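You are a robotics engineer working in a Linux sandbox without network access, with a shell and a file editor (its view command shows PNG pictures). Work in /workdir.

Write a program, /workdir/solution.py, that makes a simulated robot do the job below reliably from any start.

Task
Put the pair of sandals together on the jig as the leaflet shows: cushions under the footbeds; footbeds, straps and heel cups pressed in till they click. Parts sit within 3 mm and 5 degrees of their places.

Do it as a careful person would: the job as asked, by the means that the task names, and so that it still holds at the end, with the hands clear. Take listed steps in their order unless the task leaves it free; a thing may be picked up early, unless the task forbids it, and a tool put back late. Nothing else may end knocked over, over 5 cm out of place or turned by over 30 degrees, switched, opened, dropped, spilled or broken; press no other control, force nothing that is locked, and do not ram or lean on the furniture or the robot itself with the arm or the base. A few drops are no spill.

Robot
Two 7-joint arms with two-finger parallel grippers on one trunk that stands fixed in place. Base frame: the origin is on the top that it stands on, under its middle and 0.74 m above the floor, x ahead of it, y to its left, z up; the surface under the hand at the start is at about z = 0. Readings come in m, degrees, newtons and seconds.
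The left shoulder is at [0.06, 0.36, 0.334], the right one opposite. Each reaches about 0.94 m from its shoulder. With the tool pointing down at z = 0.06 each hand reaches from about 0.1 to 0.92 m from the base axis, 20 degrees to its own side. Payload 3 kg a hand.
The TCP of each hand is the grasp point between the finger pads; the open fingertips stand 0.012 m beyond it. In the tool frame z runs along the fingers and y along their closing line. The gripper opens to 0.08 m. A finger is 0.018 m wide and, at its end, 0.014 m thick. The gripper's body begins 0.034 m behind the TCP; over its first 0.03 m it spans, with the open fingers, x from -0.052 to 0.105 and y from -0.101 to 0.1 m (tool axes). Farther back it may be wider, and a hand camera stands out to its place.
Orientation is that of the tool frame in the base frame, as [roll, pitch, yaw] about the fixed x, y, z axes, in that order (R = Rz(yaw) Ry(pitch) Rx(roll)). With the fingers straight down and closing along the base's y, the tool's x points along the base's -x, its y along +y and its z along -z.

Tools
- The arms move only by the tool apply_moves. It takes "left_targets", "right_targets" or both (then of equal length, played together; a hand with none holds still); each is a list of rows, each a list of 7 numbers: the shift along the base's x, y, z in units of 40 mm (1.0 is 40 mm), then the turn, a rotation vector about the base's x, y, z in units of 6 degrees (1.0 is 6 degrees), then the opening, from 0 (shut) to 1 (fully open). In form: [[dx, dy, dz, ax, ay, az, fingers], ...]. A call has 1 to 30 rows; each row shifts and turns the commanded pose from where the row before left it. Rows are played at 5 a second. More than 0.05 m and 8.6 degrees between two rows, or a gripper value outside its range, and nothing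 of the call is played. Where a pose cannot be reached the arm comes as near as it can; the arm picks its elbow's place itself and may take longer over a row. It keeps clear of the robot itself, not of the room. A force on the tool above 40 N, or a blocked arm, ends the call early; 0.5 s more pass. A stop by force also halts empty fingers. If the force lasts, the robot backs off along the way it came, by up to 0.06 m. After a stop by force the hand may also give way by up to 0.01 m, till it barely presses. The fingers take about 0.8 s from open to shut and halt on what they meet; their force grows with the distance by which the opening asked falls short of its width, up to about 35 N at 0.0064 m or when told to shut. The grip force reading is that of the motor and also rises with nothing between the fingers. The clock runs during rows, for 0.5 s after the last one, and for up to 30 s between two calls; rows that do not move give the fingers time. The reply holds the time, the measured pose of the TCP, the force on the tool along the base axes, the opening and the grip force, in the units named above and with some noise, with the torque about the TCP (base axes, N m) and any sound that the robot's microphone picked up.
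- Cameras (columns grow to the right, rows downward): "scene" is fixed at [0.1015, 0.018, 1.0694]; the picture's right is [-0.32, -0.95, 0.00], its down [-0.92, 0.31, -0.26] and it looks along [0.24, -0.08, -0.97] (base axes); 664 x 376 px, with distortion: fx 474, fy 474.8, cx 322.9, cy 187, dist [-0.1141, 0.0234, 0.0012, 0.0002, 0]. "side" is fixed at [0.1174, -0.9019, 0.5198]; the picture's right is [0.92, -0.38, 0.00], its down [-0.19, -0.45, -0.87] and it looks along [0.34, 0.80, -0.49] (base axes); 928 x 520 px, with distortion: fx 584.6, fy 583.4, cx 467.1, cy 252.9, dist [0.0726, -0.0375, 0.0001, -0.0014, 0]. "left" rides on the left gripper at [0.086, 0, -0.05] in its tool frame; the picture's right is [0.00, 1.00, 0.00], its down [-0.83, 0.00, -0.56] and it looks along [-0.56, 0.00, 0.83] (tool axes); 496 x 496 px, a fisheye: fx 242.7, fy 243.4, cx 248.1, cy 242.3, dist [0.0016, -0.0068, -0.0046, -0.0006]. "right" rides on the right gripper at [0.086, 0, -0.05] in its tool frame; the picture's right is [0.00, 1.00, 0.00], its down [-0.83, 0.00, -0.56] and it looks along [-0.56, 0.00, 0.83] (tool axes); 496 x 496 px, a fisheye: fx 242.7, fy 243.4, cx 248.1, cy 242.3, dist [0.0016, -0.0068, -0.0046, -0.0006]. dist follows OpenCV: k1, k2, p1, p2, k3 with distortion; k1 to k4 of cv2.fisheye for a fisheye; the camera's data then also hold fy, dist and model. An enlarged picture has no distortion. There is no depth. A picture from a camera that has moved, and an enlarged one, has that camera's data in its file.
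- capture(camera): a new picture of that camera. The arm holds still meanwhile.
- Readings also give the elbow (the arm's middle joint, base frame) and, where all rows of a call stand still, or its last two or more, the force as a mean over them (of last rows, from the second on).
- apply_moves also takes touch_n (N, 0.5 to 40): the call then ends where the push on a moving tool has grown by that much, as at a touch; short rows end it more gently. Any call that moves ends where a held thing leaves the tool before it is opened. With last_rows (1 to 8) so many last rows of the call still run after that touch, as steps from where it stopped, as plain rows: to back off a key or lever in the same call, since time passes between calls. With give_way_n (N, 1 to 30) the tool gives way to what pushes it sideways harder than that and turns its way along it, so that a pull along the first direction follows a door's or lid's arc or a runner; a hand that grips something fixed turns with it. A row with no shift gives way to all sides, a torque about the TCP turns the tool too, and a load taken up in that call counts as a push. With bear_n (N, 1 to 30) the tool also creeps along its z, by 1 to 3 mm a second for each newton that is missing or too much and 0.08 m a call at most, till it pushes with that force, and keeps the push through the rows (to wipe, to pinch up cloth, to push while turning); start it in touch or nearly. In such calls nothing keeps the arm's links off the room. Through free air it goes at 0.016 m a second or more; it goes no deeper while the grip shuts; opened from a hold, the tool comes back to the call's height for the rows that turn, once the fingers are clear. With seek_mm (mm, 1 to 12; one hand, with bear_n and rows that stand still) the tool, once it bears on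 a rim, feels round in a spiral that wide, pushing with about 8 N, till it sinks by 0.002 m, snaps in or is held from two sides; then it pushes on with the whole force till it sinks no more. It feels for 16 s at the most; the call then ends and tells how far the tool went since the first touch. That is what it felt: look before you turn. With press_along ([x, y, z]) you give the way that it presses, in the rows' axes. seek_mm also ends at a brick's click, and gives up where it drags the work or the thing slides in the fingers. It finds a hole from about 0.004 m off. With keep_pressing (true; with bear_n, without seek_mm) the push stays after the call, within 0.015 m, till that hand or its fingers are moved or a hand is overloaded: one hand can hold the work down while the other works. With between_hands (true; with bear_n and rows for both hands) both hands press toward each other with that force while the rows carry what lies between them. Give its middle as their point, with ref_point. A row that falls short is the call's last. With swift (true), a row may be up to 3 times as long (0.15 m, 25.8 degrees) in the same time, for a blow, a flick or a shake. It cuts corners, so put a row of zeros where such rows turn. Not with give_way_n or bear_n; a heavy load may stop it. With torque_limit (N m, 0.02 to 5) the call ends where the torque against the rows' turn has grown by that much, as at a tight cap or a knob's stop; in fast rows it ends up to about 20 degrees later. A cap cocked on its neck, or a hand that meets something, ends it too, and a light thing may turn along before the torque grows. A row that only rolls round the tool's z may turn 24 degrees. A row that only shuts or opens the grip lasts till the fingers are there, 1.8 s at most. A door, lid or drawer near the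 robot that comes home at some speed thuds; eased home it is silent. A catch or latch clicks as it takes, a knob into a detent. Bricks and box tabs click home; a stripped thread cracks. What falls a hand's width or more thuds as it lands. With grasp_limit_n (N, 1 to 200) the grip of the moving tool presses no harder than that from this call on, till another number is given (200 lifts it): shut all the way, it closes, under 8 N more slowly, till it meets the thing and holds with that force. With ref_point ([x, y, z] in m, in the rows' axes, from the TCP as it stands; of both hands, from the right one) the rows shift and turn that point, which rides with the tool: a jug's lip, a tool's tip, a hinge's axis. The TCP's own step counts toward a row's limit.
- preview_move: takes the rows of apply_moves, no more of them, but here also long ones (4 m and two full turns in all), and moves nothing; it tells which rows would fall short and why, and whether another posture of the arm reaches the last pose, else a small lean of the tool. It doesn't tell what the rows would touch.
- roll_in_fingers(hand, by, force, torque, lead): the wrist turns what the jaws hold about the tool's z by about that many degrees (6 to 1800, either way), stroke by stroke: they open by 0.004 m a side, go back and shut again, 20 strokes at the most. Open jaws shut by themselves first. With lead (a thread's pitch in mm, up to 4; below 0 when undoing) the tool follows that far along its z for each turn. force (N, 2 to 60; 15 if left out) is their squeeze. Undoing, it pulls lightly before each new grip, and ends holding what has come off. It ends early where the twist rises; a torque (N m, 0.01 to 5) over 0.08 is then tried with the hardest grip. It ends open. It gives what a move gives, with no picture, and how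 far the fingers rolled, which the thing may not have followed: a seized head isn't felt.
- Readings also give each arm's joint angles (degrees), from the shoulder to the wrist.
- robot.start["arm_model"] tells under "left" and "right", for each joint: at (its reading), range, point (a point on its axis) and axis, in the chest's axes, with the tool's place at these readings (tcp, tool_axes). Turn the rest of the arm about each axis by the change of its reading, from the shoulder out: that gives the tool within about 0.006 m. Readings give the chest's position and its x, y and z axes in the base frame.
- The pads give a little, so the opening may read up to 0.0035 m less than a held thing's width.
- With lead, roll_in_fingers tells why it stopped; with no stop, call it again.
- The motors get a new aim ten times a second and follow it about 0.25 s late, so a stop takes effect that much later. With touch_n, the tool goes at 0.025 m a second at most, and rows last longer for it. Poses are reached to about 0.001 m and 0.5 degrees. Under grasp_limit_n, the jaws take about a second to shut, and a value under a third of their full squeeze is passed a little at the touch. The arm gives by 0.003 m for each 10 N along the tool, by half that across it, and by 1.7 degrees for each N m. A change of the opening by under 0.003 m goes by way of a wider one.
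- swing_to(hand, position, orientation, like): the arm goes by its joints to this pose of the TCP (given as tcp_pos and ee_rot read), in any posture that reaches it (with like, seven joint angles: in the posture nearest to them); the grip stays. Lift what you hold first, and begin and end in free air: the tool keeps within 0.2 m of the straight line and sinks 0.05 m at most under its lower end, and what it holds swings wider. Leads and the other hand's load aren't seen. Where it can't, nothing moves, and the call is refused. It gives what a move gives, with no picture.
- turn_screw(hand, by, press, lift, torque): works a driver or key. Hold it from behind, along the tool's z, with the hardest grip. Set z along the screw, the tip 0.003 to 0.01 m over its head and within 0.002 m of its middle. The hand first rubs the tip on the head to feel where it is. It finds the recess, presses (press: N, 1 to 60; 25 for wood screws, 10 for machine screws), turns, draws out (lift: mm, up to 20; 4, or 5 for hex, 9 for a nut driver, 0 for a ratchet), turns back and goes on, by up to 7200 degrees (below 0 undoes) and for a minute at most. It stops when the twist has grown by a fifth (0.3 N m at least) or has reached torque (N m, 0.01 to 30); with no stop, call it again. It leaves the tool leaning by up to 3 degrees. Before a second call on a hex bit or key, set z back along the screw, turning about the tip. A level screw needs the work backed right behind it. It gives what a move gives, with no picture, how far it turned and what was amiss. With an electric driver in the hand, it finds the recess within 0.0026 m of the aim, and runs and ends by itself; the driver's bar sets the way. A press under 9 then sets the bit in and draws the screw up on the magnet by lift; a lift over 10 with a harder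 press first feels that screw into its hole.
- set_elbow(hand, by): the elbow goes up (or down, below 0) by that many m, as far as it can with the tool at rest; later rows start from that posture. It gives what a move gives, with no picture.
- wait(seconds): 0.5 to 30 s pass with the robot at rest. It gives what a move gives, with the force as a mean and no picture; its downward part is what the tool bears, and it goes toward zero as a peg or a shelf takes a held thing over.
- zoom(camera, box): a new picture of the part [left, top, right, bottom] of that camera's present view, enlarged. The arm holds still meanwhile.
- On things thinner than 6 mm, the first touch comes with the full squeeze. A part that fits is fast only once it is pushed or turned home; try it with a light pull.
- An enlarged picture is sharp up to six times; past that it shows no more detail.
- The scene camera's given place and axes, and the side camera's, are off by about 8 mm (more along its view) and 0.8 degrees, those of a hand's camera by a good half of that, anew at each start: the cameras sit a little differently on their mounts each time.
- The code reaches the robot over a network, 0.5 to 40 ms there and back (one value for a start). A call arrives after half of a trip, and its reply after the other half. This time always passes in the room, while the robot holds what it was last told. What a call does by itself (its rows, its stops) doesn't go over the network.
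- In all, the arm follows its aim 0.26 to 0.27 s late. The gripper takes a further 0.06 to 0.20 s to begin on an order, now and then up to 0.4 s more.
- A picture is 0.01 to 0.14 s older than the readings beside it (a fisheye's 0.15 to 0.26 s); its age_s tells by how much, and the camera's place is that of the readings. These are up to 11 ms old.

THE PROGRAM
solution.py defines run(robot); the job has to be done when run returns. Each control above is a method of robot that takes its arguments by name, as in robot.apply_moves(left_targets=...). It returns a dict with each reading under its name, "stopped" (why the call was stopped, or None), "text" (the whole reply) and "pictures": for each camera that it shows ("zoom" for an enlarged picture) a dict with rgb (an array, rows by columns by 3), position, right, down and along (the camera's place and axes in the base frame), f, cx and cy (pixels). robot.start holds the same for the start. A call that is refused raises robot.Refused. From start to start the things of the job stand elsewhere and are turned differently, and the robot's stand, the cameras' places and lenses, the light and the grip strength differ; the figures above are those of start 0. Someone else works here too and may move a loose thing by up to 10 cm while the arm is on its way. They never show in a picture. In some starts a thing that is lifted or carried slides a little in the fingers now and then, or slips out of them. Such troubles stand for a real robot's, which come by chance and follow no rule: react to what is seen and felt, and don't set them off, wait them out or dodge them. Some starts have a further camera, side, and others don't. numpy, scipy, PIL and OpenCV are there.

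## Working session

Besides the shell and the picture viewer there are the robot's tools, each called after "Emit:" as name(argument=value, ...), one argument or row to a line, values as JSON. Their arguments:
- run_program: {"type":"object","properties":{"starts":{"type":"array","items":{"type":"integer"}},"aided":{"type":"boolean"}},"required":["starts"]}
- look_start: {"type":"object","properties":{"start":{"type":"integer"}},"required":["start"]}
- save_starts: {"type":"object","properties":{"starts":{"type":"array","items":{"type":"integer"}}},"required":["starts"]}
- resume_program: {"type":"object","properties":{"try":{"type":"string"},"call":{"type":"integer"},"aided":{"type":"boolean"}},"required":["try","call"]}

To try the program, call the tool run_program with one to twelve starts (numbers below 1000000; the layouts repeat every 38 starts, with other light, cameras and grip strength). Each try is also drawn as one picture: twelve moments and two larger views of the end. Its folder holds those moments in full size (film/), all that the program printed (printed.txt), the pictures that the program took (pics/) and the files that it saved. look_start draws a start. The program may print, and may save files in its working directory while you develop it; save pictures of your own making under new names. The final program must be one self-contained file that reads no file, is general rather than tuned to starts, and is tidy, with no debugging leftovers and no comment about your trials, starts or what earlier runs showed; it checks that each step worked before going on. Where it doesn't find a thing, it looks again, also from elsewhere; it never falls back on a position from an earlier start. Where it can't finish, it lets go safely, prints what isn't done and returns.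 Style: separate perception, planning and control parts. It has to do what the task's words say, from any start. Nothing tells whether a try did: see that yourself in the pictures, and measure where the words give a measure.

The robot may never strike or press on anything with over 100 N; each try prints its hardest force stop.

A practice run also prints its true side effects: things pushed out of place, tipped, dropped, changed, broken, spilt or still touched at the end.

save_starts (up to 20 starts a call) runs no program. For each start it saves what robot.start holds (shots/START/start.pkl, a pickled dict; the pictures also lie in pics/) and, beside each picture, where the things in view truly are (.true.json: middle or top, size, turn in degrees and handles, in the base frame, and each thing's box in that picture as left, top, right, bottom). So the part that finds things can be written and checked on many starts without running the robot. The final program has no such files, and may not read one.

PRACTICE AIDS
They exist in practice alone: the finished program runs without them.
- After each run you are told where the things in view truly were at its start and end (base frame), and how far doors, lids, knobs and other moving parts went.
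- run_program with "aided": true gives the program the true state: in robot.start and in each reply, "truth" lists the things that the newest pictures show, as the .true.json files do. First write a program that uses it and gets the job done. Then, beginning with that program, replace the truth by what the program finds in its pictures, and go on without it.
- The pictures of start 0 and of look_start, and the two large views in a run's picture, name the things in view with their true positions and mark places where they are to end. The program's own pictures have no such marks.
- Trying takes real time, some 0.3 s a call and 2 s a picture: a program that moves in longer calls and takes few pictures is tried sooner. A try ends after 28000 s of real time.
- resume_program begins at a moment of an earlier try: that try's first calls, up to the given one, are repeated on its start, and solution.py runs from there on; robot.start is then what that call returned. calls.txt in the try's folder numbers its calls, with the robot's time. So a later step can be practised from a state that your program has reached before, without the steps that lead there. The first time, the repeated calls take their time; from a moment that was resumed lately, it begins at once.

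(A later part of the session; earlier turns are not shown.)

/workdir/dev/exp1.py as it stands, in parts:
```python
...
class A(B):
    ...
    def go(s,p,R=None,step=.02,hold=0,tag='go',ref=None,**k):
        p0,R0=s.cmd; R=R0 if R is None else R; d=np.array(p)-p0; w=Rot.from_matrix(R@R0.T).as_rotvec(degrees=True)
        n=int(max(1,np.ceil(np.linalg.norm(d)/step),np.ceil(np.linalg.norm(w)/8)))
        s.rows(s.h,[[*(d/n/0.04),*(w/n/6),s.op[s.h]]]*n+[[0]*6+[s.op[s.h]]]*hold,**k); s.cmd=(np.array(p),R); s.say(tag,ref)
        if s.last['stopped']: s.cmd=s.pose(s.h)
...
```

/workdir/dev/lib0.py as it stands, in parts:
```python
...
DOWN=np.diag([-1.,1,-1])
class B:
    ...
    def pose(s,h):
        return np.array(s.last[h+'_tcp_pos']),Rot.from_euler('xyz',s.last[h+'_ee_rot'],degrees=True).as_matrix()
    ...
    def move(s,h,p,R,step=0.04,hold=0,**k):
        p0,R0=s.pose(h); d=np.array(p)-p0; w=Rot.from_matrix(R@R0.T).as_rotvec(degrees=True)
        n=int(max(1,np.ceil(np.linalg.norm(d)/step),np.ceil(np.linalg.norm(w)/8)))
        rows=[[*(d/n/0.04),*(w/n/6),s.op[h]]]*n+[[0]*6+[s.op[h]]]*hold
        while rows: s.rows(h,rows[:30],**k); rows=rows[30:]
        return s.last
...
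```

```bash
cd /workdir; d=$(ls -d runs/* | tail -1); echo $d; cat $d/printed.txt | cut -c1-260 | sed 's/  */ /g; s/None \[\]//'
```

```text
runs/008_start0
== sole
 7.0 swing e [-0.4 -0.7 -0.2] [0.2 0.1 0.1] F [0.3, -0.5, 0.9] [-0.01, -0.02, -0.01] 0.0801 0.0 
 [ -47.72 17.9 79.43 153.89 140.63 -28.45 -113. ] [-49.5, 19.3, 81.5, 154.5, 138.2, -29.1, -110.6]
 8.9 go e [ 1. 0.3 -0.6] [0.1 0. 0.2] F [0.2, 0.2, 0.5] [0.0, 0.03, 0.01] 0.0741 0.1 
 9.6 align e [ 0. 0.8 -0.6] [0.1 0. 0.2] F [0.0, 0.5, 0.0] [0.0, 0.01, 0.02] 0.0741 0.1 
 10.4 align e [-0.4 0. -0.7] [0.1 0. 0.2] F [0.5, 0.3, 0.5] [-0.01, 0.03, 0.01] 0.0741 0.1 
 11.8 grip e [ 0.2 0.77 -0.6 ] [0.1 0. 0.2] F [-0.07, 0.09, 0.23] [0.0, -0.01, 0.0] 0.0612 35.2 
 13.7 go e [-0.3 -1.2 -0.7] [0. 0. 0.2] F [-0.1, 0.3, -0.4] [0.01, 0.0, 0.04] 0.0612 34.2 
 16.1 swing e [-0.4 -0.1 -0.3] [0. 0. 0.3] F [0.7, -0.1, -0.2] [0.01, 0.01, -0.03] 0.0612 34.7 
 [ 6.08 18.51 39.44 136.47 157.01 -31.09 -116. ] [3.4, 19.2, 42.8, 136.8, 154.6, -31.5, -113.7]
 17.9 go e [-0.5 -0.7 -0.8] [-0.1 0.1 0.3] F [0.34, 0.09, -1.41] [-0.01, 0.03, 0.0] 0.0612 35.0 
 18.6 align e [-0.1 0.1 -0.9] [-0.1 0.1 0.3] F [-1.0, -0.2, -0.2] [0.02, -0.01, -0.03] 0.0612 34.3 
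 20.2 touch e [0.1 1.1 8.6] [ 0. -0.2 0.4] F [-1.4, -0.1, 0.9] [0.03, -0.16, 0.02] 0.0612 34.7 stopped in row 5 (right hand): the force on the tool changed by as much as was asked; the commanded pose now lies on the row's line, as far along as the tool
 21.4 press e [0.1 0.9 7.1] [ 0.1 -0.2 0.3] F [-1.76, -0.51, 1.37] [0.0, -0.04, 0.04] 0.0612 34.8 
 22.1 relax e [0.2 1. 6.9] [ 0. -0.1 0.3] F [-1.38, 0.03, 0.64] [0.1, -0.28, 0.05] 0.0612 34.7 
 23.3 grip e [ 0. -0.2 -0.3] [-0. 0.1 -0.6] F [-0.21, 0.15, -0.07] [-0.02, -0.03, 0.0] 0.0701 0.1 
 24.8 go e [ 0.5 -0.6 -0.1] [-0. 0.1 -0.5] F [0.0, 0.4, -0.3] [-0.01, -0.05, 0.0] 0.0701 0.0 
== ball
 28.7 swing e [ 0. -0.7 0.6] [ 0.3 0.1 -0.2] F [-1.1, -0.2, 0.6] [0.04, 0.0, -0.02] 0.0701 0.1 
 [-108.28 18.74 94.5 160.65 136.5 -27.74 -153.5 ] [-108.6, 22.3, 95.4, 161.4, 131.6, -30.0, -148.2]
 30.9 go e [ 0.5 -1. 0.9] [ 0. 0.1 -0.2] F [0.3, -0.7, -0.1] [0.03, -0.02, 0.01] 0.0504 0.1 
 31.7 align e [0.5 0.1 0.7] [ 0. 0.2 -0.2] F [0.1, 0.2, -0.1] [0.02, -0.01, 0.01] 0.0504 0.1 
 32.5 align e [-0.8 -0.6 0.7] [ 0. 0.2 -0.2] F [0.0, 0.4, 0.6] [0.01, 0.02, -0.01] 0.0504 0.1 
 33.2 align e [-0.4 0.3 0.9] [ 0. 0.2 -0.2] F [-1.0, -1.0, 0.0] [0.01, -0.03, -0.02] 0.0504 0.1 
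 34.0 align e [0.6 0. 0.7] [ 0. 0.2 -0.2] F [0.1, -0.1, 0.4] [-0.02, -0.01, -0.03] 0.0504 0.1 
 34.9 grip e [ 0.46 -0.84 0.6 ] [ 0. 0.2 -0.2] F [0.03, 0.03, 0.13] [0.02, 0.01, 0.01] 0.0344 35.2 
 37.1 go e [-0.7 -0.4 -0.3] [-0.2 0. -0.1] F [0.2, 0.2, -0.2] [-0.03, -0.02, 0.01] 0.0344 34.6 
REFUSED; line zmin 0.12020090846348858 [ 0.26 -0.46 0.13] [ 0.45 -0.34 0.13] [ 0.38 -0.15 0.13]
Traceback (most recent call last):
 File "solution.py", line 87, in swing
 try: s.last=s.r.swing_to(hand=s.h,position=list(map(float,p)),orientation=o,like=list(np.degrees(q)*s.c.sign))
 ~~~~~~~~~~~~^^^^^^^^^^^^^^^^^^^^^^^^^^^^^^^^^^^^^^^^^^^^^^^^^^^^^^^^^^^^^^^^^^^^^^^^^^^^^^^^^^^^^^
Refused: it found no way there; nothing moved

During handling of the above exception, another exception occurred:

Traceback (most recent call last):
 File "solution.py", line 118, in run
 job(a,'ball',[.262,-.463,.0165],0,[X+.04,Y,.0165+.032],0,.036,.012,0)
 ~~~^^^^^^^^^^^^^^^^^^^^^^^^^^^^^^^^^^^^^^^^^^^^^^^^^^^^^^^^^^^^^^^^^^
 File "solution.py", line 106, in job
 a.go(g+.11*Z);a.zoom(a.h,[140,190,356,406]);a.swing(t+.08*Z,Rt,t);a.go(t+hover*Z,hold=2);a.align(t+hover*Z,Rt);a.zoom(a.h,[140,190,356,406])
 ~~~~~~~^^^^^^^^^^^^^^
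 File "solution.py", line 90, in swing
 s.last=s.r.swing_to(hand=s.h,position=list(map(float,p)),orientation=o)
 ~~~~~~~~~~~~^^^^^^^^^^^^^^^^^^^^^^^^^^^^^^^^^^^^^^^^^^^^^^^^^^^^
Refused: it found no way there; nothing moved
```

```bash
cd /workdir; sed -n '/^np.set_print/,/^def run/p' solution.py | sed '$d' > dev/exp1.py; cat dev/lib0.py dev/kin0.py dev/exp1.py > solution.py; cat >> solution.py <<'E'
def run(robot):
    a=A(robot,'right'); a.move('left',[0.4,0.5,0.35],DOWN)
    P=np.array([.45,-.25,.15]); a.go(P,DOWN,hold=3)
    a.say=lambda *x:None
    def seq(tag,pts,**k):
        out=[]
        for d in pts:
            a.go(P+np.array(d)*1e-3,**k); out.append((a.pose(a.h)[0]-P)*1e3)
        print(tag); o=np.array(out)-(0 if 'abs' in tag else np.array(pts))
        for i in range(3): print('  ',' '.join(f'{v:5.1f}' for v in o[:,i]))
    seq('abs x ramp .15',[[x,0,0] for x in np.r_[np.arange(20),np.arange(20,0,-1)]*.15])
    seq('zig 10',[[0,0,10*(i%2)] for i in range(12)])
    seq('zig 10 slow',[[0,0,10*(i%2)] for i in range(12)],step=.001)
    seq('zig 10 touch',[[0,0,10*(i%2)] for i in range(12)],touch_n=5)
    seq('zig 3 x',[[3*(i%2),0,0] for i in range(12)])
    seq('down 1.5',[[0,0,-1.5*i] for i in range(16)])
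    seq('up 4',[[0,0,-24+4*i] for i in range(12)],hold=2)
E
```

```text
(no output)
```

Emit:
run_program(
  starts=[0],
  aided=true,
)

```text
start 0: the program ran to its end; ended at 125 s after 118 calls; force stops 0; side effects: none; picture: runs/009_start0/film.png
truly, at the start (base frame, m): sandal jig middle [0.335, -0.09, 0.016], turned -90.0 degrees; left sandal sole middle [0.351, 0.092, 0.014], turned -1.0 degrees; heel cushion middle [0.515, 0.325, 0.005], turned -83.0 degrees; ball cushion middle [0.605, 0.22, 0.005], turned -118.0 degrees; right sandal sole middle [0.325, -0.268, 0.014], turned 0.0 degrees; heel cushion middle [0.161, -0.178, 0.005], turned 100.0 degrees; ball cushion middle [0.262, -0.463, 0.005], turned 172.0 degrees; left footbed middle [0.334, 0.223, 0.004], turned 5.0 degrees; toe strap middle [0.19, 0.181, 0.022], turned -132.0 degrees; instep strap middle [0.508, 0.158, 0.028], turned 178.0 degrees; ankle strap middle [0.499, -0.057, 0.032], turned 4.0 degrees; heel cup middle [0.448, 0.303, 0.026], turned 69.0 degrees; right footbed middle [0.267, -0.384, 0.004], turned 6.0 degrees; toe strap middle [0.44, -0.452, 0.022], turned 104.0 degrees; instep strap middle [0.541, -0.412, 0.028], turned -115.0 degrees; ankle strap middle [0.497, -0.129, 0.032], turned -19.0 degrees
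truly, at the end (base frame, m): sandal jig middle [0.335, -0.09, 0.016], turned -90.0 degrees; left sandal sole middle [0.351, 0.092, 0.014], turned -1.0 degrees; heel cushion middle [0.515, 0.325, 0.005], turned -83.0 degrees; ball cushion middle [0.605, 0.22, 0.005], turned -118.0 degrees; right sandal sole middle [0.325, -0.268, 0.014], turned 0.0 degrees; heel cushion middle [0.161, -0.178, 0.005], turned 100.0 degrees; ball cushion middle [0.262, -0.463, 0.005], turned 172.0 degrees; left footbed middle [0.334, 0.223, 0.004], turned 5.0 degrees; toe strap middle [0.19, 0.181, 0.022], turned -132.0 degrees; instep strap middle [0.508, 0.158, 0.028], turned 178.0 degrees; ankle strap middle [0.499, -0.057, 0.032], turned 4.0 degrees; heel cup middle [0.448, 0.303, 0.026], turned 69.0 degrees; right footbed middle [0.267, -0.384, 0.004], turned 6.0 degrees; toe strap middle [0.44, -0.452, 0.022], turned 104.0 degrees; instep strap middle [0.541, -0.412, 0.028], turned -115.0 degrees; ankle strap middle [0.497, -0.129, 0.032], turned -19.0 degrees
   6.5 go         e [-1.2  1.2  0.5] [0. 0. 0.] F [0.07, 0.26, -0.09] [-0.04, 0.01, 0.0] 0.0801 0.0 None []
abs x ramp .15
    -1.2  -1.2  -1.2  -0.4  -0.4  -0.4  -0.4  -0.3  -0.3   0.9   0.8   0.8   0.8   0.8   1.7   1.7   1.7   1.8   1.8   1.8   1.8   1.2   1.4   1.4   1.4   0.4   0.4   0.5   0.5   0.4   0.6   0.6   0.2   0.2   0.7   0.6   0.7  -0.6  -0.2  -0.7
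     1.1   1.1   1.1   1.0   1.0   1.0   1.0   0.9   0.9   0.5   0.5   0.5   0.5   0.5   0.3   0.3   0.3   0.4   0.3   0.3   0.3   1.5   0.8   0.9   0.8   1.0   1.0   0.2   0.3   0.2   1.3   1.2   0.1   0.2   1.2   1.2   1.2   0.5   1.6   0.6
     0.5   0.5   0.5   0.6   0.6   0.6   0.6  -0.7  -0.6  -0.6  -0.6  -0.5  -0.5  -0.5   0.6   0.5   0.5  -0.8   0.3   0.2   0.2   0.2   0.2   0.2   0.2  -0.9  -0.8  -0.8  -0.7   0.2   0.0   0.0   0.1  -1.0   0.1   0.0   0.0   0.1   0.2   0.0
zig 10
    -0.7  -0.5  -0.2  -1.1  -0.6  -0.4  -0.3  -0.5  -0.1  -0.3  -0.1  -0.4
     0.7   1.3   0.2   0.3   0.5  -0.4   0.2  -0.2  -0.1  -0.2   0.3   0.2
     0.0  -0.7  -1.1  -0.2  -0.4   0.2  -0.2  -1.0  -1.5  -1.4  -0.9  -0.9
zig 10 slow
    -0.2  -0.3   0.2  -0.6   0.3  -0.8  -0.9   0.0  -0.3  -0.7  -0.6  -0.5
     0.5   0.4   0.2   0.3   0.3  -0.3  -0.1   1.3   0.5   0.5   0.6   0.5
    -0.8   0.2  -0.1  -0.3  -0.3   0.7  -1.1  -0.4   0.3  -0.5  -0.3  -0.1
zig 10 touch
    -0.5   0.0  -0.1  -1.0  -1.1  -1.2  -1.0  -0.1   0.6   0.1   0.2  -0.6
     0.8   0.7   0.5   0.8   0.9   0.9   1.0   0.5   0.3   0.1   0.3   1.7
    -0.2  -0.4  -0.3  -0.1  -0.7  -0.6   0.3  -0.3   0.1   0.5   0.6   0.7
zig 3 x
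    -1.0  -0.1  -0.2  -0.2  -0.5  -0.4  -0.8  -1.1  -0.4  -0.5  -0.7  -0.5
     0.8   0.6   1.0   0.7   0.2   0.3   1.1   0.3   0.1   0.4   0.2   0.6
     0.7  -0.2  -0.1  -0.5  -0.3  -0.4  -0.4  -0.4  -0.5  -0.5  -0.7  -0.5
down 1.5
    -0.2  -0.3  -0.3  -0.5  -0.2  -0.5  -0.1  -0.4  -0.2  -0.4  -0.1  -0.2   0.0   0.1  -0.4  -1.5
     0.5   0.7   0.7   0.6   0.9  -0.1  -0.1  -0.3  -0.1   0.1   1.1   0.8   1.2   1.0   0.0   0.4
    -0.7  -0.2  -0.8  -0.5  -0.2  -0.0   0.2   0.3  -0.6   0.1   0.5   0.1   0.1   0.0   0.3   0.4
up 4
    -1.3  -1.0  -1.1  -1.1  -1.1  -0.8  -0.6  -0.7  -0.8   0.0   0.1   0.1
     0.3   0.5   0.3   0.5   0.5   0.2   0.5   0.4   0.4  -0.1   0.1   0.9
     0.4   0.2   0.2   0.2  -0.0  -0.6  -0.4  -0.8  -1.2   0.1   0.4  -0.1
```

```bash
cd /workdir; d=$(ls -d runs/* | tail -1); head -12 $d/printed.txt | cut -c1-260
```

```text
   6.5 go         e [-1.2  1.2  0.5] [0. 0. 0.] F [0.07, 0.26, -0.09] [-0.04, 0.01, 0.0] 0.0801 0.0 None []
abs x ramp .15
    -1.2  -1.2  -1.2  -0.4  -0.4  -0.4  -0.4  -0.3  -0.3   0.9   0.8   0.8   0.8   0.8   1.7   1.7   1.7   1.8   1.8   1.8   1.8   1.2   1.4   1.4   1.4   0.4   0.4   0.5   0.5   0.4   0.6   0.6   0.2   0.2   0.7   0.6   0.7  -0.6  -0.2  -0.7
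     1.1   1.1   1.1   1.0   1.0   1.0   1.0   0.9   0.9   0.5   0.5   0.5   0.5   0.5   0.3   0.3   0.3   0.4   0.3   0.3   0.3   1.5   0.8   0.9   0.8   1.0   1.0   0.2   0.3   0.2   1.3   1.2   0.1   0.2   1.2   1.2   1.2   0.5   1.6   0.6
     0.5   0.5   0.5   0.6   0.6   0.6   0.6  -0.7  -0.6  -0.6  -0.6  -0.5  -0.5  -0.5   0.6   0.5   0.5  -0.8   0.3   0.2   0.2   0.2   0.2   0.2   0.2  -0.9  -0.8  -0.8  -0.7   0.2   0.0   0.0   0.1  -1.0   0.1   0.0   0.0   0.1   0.2   0.0
zig 10
    -0.7  -0.5  -0.2  -1.1  -0.6  -0.4  -0.3  -0.5  -0.1  -0.3  -0.1  -0.4
     0.7   1.3   0.2   0.3   0.5  -0.4   0.2  -0.2  -0.1  -0.2   0.3   0.2
     0.0  -0.7  -1.1  -0.2  -0.4   0.2  -0.2  -1.0  -1.5  -1.4  -0.9  -0.9
zig 10 slow
    -0.2  -0.3   0.2  -0.6   0.3  -0.8  -0.9   0.0  -0.3  -0.7  -0.6  -0.5
     0.5   0.4   0.2   0.3   0.3  -0.3  -0.1   1.3   0.5   0.5   0.6   0.5
```

```bash
cd /workdir; ls; ls dev dev/src runs; cat dev/exp1.py; cat dev/lib0.py; cat dev/kin0.py
```

```text
dev
pics
runs
shots
solution.py
start0
dev:
ba.py
cal0.pkl
exp1.py
geo.py
kin0.py
lib0.py
mont.py
outl.pkl
outl.py
plotlay.py
src
truth.py

dev/src:

runs:
003_start0
004_start0
005_start0
006_start0
007_start0
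008_start0
009_start0
np.set_printoptions(precision=2,suppress=True,linewidth=200)
class A(B):
    def __init__(s,robot,h):
        B.__init__(s,robot); s.h=h; s.c=Chain(pickle.load(open('/workdir/shots/0/start.pkl','rb')),h); s.cmd=s.pose(h)
    def say(s,tag,ref=None):
        l=s.last;h=s.h;p,R=s.pose(h);ref=ref or s.cmd
        extra=[x for x in l['text'].split('\n') if not x.startswith(('left','right_','right joints','chest','time'))]
        print(f"{l['time']:6.1f} {tag:10s} e",(p-ref[0])*1e3,Rot.from_matrix(R@ref[1].T).as_rotvec(degrees=True),'F',l.get(h+'_mean force',l[h+'_wrist_force']),l[h+'_wrist_torque'],l[h+'_opening'],l[h+'_grasp_force'],l['stopped'],extra)
    def swing(s,p,R,low=None):
        q0=np.radians(s.last[s.h+'_joint angles'])*s.c.sign
        q=s.c.best(p if low is None else low,R,q0); Q=s.c.ik(np.array(p),R); q=Q[(np.abs(Q-q).sum(1)+(3/(s.c.margin(Q)+1)).sum(1)).argmin()]
        o=list(Rot.from_matrix(R).as_euler('xyz',degrees=True))
        try: s.last=s.r.swing_to(hand=s.h,position=list(map(float,p)),orientation=o,like=list(np.degrees(q)*s.c.sign))
        except s.r.Refused:
            P=s.c.fk(np.linspace(q0,q,20))[-1][0]; print('REFUSED; line zmin',P[:,2].min(),P[0],P[10],P[-1])
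            s.last=s.r.swing_to(hand=s.h,position=list(map(float,p)),orientation=o)
        s.cmd=(np.array(p),R); s.say('swing'); print('   ',np.degrees(q),s.last[s.h+'_joint angles'])
    def go(s,p,R=None,step=.02,hold=0,tag='go',ref=None,**k):
        p0,R0=s.cmd; R=R0 if R is None else R; d=np.array(p)-p0; w=Rot.from_matrix(R@R0.T).as_rotvec(degrees=True)
        n=int(max(1,np.ceil(np.linalg.norm(d)/step),np.ceil(np.linalg.norm(w)/8)))
        s.rows(s.h,[[*(d/n/0.04),*(w/n/6),s.op[s.h]]]*n+[[0]*6+[s.op[s.h]]]*hold,**k); s.cmd=(np.array(p),R); s.say(tag,ref)
        if s.last['stopped']: s.cmd=s.pose(s.h)
    def grip(s,w,**k): s.op[s.h]=w/.08; s.go(s.cmd[0],tag='grip',**k)
    def align(s,p,R):
        for i in range(4):
            e=p-s.pose(s.h)[0]
            if np.linalg.norm(e[:2])<.0004: break
            s.go(s.cmd[0]+.7*e*[1,1,0],tag='align',ref=(p,R))
def job(a,name,g,gy,t,ty,w,hover,press):
    print('==',name);Z=np.array([0,0,1.]);g=np.array(g);t=np.array(t);Rg=Rz(gy)@DOWN;Rt=Rz(ty)@DOWN
    a.swing(g+.1*Z,Rg,g);a.op[a.h]=min(1,(w+.014)/.08);a.go(g,hold=1);a.align(g,Rg);a.grip(0);a.zoom(a.h,[140,190,356,406])
    a.go(g+.11*Z);a.zoom(a.h,[140,190,356,406]);a.swing(t+.08*Z,Rt,t);a.go(t+hover*Z,hold=2);a.align(t+hover*Z,Rt);a.zoom(a.h,[140,190,356,406])
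    a.go(a.cmd[0]-(hover+.003)*Z,step=.002,touch_n=4,tag='touch',ref=(t,Rt));a.zoom(a.h,[140,190,356,406])
    for i in range(press):
        a.go(a.cmd[0]-.0015*Z,hold=2,tag='press',ref=(t,Rt))
        if abs(a.last[a.h+'_wrist_force'][2])>25:break
    a.zoom(a.h,[140,190,356,406])
    a.go([*a.cmd[0][:2],a.pose(a.h)[0][2]],tag='relax',ref=(t,Rt))
    a.grip(min(.08,w+.01));a.go(t+.09*Z);a.zoom(a.h,[140,140,356,356])
import numpy as np, cv2, time, os, pickle
from scipy.spatial.transform import Rotation as Rot
def Rz(a): return Rot.from_euler('z',a,degrees=True).as_matrix()
def Ry(a): return Rot.from_euler('y',a,degrees=True).as_matrix()
def Rx(a): return Rot.from_euler('x',a,degrees=True).as_matrix()
DOWN=np.diag([-1.,1,-1])
class B:
    def __init__(s,robot):
        s.r=robot; s.last=robot.start; s.op={'left':1,'right':1}; s.log=[]
    def pose(s,h):
        return np.array(s.last[h+'_tcp_pos']),Rot.from_euler('xyz',s.last[h+'_ee_rot'],degrees=True).as_matrix()
    def show(s,h,tag=''):
        l=s.last; print(tag,l['time'],l[h+'_tcp_pos'],l[h+'_ee_rot'],l[h+'_wrist_force'],l[h+'_wrist_torque'],l[h+'_opening'],l[h+'_grasp_force'],l['stopped'])
    def rows(s,h,rows,**k):
        s.last=s.r.apply_moves(**{h+'_targets':[list(map(float,r)) for r in rows]},**k); return s.last
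    def move(s,h,p,R,step=0.04,hold=0,**k):
        p0,R0=s.pose(h); d=np.array(p)-p0; w=Rot.from_matrix(R@R0.T).as_rotvec(degrees=True)
        n=int(max(1,np.ceil(np.linalg.norm(d)/step),np.ceil(np.linalg.norm(w)/8)))
        rows=[[*(d/n/0.04),*(w/n/6),s.op[h]]]*n+[[0]*6+[s.op[h]]]*hold
        while rows: s.rows(h,rows[:30],**k); rows=rows[30:]
        return s.last
    def cap(s,c):
        r=s.r.capture(camera=c); return r['pictures'][c]
    def zoom(s,c,box):
        r=s.r.zoom(camera=c,box=[int(b) for b in box]); return r['pictures']['zoom']
CAMP=np.array([0.086,0,-0.051]); CAMR=np.array([[0,1,0],[-0.8262,0,-0.5634],[-0.5634,0,0.8262]]).T
def fish(P,pos,Rc,c):
    q=(np.atleast_2d(P)-pos)@Rc; r=np.hypot(q[:,0],q[:,1]); th=np.arctan2(r,q[:,2]); k=c['dist']
    d=th*(1+k[0]*th**2+k[1]*th**4+k[2]*th**6+k[3]*th**8)/np.maximum(r,1e-9)
    return np.c_[c['f']*q[:,0]*d+c['cx'],c['fy']*q[:,1]*d+c['cy']]
def shot(b,h,centre,rad,tag):
    p,R=b.pose(h); pos=p+R@CAMP; Rc=R@CAMR
    uv=fish(np.array(centre),pos,Rc,b.r.start['pictures'][h])[0]; s=243*rad/np.linalg.norm(pos-centre)
    pic=b.zoom(h,np.clip([uv[0]-s,uv[1]-s,uv[0]+s,uv[1]+s],0,496))
    b.log.append(dict(tag=tag,hand=h,pic=pic,tcp=p,R=R,op=b.last[h+'_opening']))
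def look(b,h,target,az,tilt,dist):
    R=Rz(az)@DOWN@Ry(tilt); pos=np.array(target)-dist*(R@CAMR[:,2]); p=pos-R@CAMP
    p0,R0=b.pose(h)
    b.move(h,[p0[0],p0[1],max(p0[2],0.17)],R0)
    try: b.last=b.r.swing_to(hand=h,position=[p[0],p[1],max(p[2],0.17)],orientation=list(Rot.from_matrix(R).as_euler('xyz',degrees=True)))
    except b.r.Refused as e: print('refused',e); return False
    b.move(h,p,R,hold=4); b.show(h,f'look {target} {az} {tilt} {p.round(4)}'); print(b.last[h+'_joint angles']); return True
def rot(axis, a):
    a=np.asarray(a,float); c,s=np.cos(a),np.sin(a); R=np.zeros(a.shape+(3,3)); i,j=(axis+1)%3,(axis+2)%3
    R[...,axis,axis]=1;R[...,i,i]=c;R[...,j,j]=c;R[...,j,i]=s;R[...,i,j]=-s; return R
def wrap(a): return (a+np.pi)%(2*np.pi)-np.pi
class Chain:
    D3,A,D5,A7,D7=.316,.0825,.384,.088,.207
    def __init__(s,start,h):
        m=start['arm_model'][h]; s.S=np.add(m['point'][0],start['chest position']); k=m['axis'][0][2]
        s.sign=np.array([k,1,k,1,k,1,k]); s.lim=np.sort(np.radians(m['range'])*s.sign[:,None],1)
    def fk(s,q):
        q=np.atleast_2d(q); R=np.eye(3); p=np.tile(s.S,(len(q),1)); out=[]
        for i,(ax,t) in enumerate([(2,(0,0,0)),(1,(0,0,0)),(2,(0,0,s.D3)),(1,(s.A,0,0)),(2,(-s.A,0,s.D5)),(1,(0,0,0)),(2,(-s.A7,0,s.D7))]):
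            p=p+R@np.array(t,float); R=R@rot(ax,q[:,i]); out.append((p,R))
        return out
    def ik(s,p,R):
        q7=np.arange(*s.lim[6],np.radians(1.5)); R6=R@rot(2,-q7); W=p-s.D7*R[:,2]+s.A7*R6[:,:,0]
        v=np.einsum('nji,nj->ni',R6,s.S-W); L1,L2=np.hypot(s.A,s.D3),np.hypot(s.A,s.D5); out=[]
        with np.errstate(invalid='ignore'):
            q4=np.arctan(s.A/s.D3)+np.arctan(s.A/s.D5)+np.arccos(((v**2).sum(1)-L1**2-L2**2)/(2*L1*L2))
            v4=-(np.array([-s.A,0,s.D5])+rot(1,-q4)@np.array([s.A,0,s.D3]))
            for b in(1,-1):
                q6=wrap(b*np.arccos(v4[:,2]/np.hypot(v[:,0],v[:,2]))-np.arctan2(v[:,0],v[:,2]))
                w=np.einsum('nij,nj->ni',rot(1,q6),v); q5=wrap(np.arctan2(0,v4[:,0])-np.arctan2(w[:,1],w[:,0]))
                M=R6@rot(1,-q6)@rot(2,-q5)@rot(1,-q4)
                for c in(1,-1):
                    out.append(np.c_[np.arctan2(c*M[:,1,2],c*M[:,0,2]),c*np.arccos(M[:,2,2].clip(-1,1)),np.arctan2(c*M[:,2,1],-c*M[:,2,0]),q4,q5,q6,q7])
            Q=np.concatenate(out); return Q[((Q>s.lim[:,0])&(Q<s.lim[:,1])).all(1)]
    def margin(s,Q): return np.degrees(np.minimum(Q-s.lim[:,0],s.lim[:,1]-Q))
    def best(s,p,R,q0):
        Q=s.ik(np.array(p,float),R)
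        if not len(Q): return None
        c=(3/(s.margin(Q)+1)).sum(1)-5*s.fk(Q)[3][0][:,2]+0.1*np.abs(Q-q0).sum(1)+0.1*np.abs(Q[:,[2,4]]).sum(1); return Q[c.argmin()]
```

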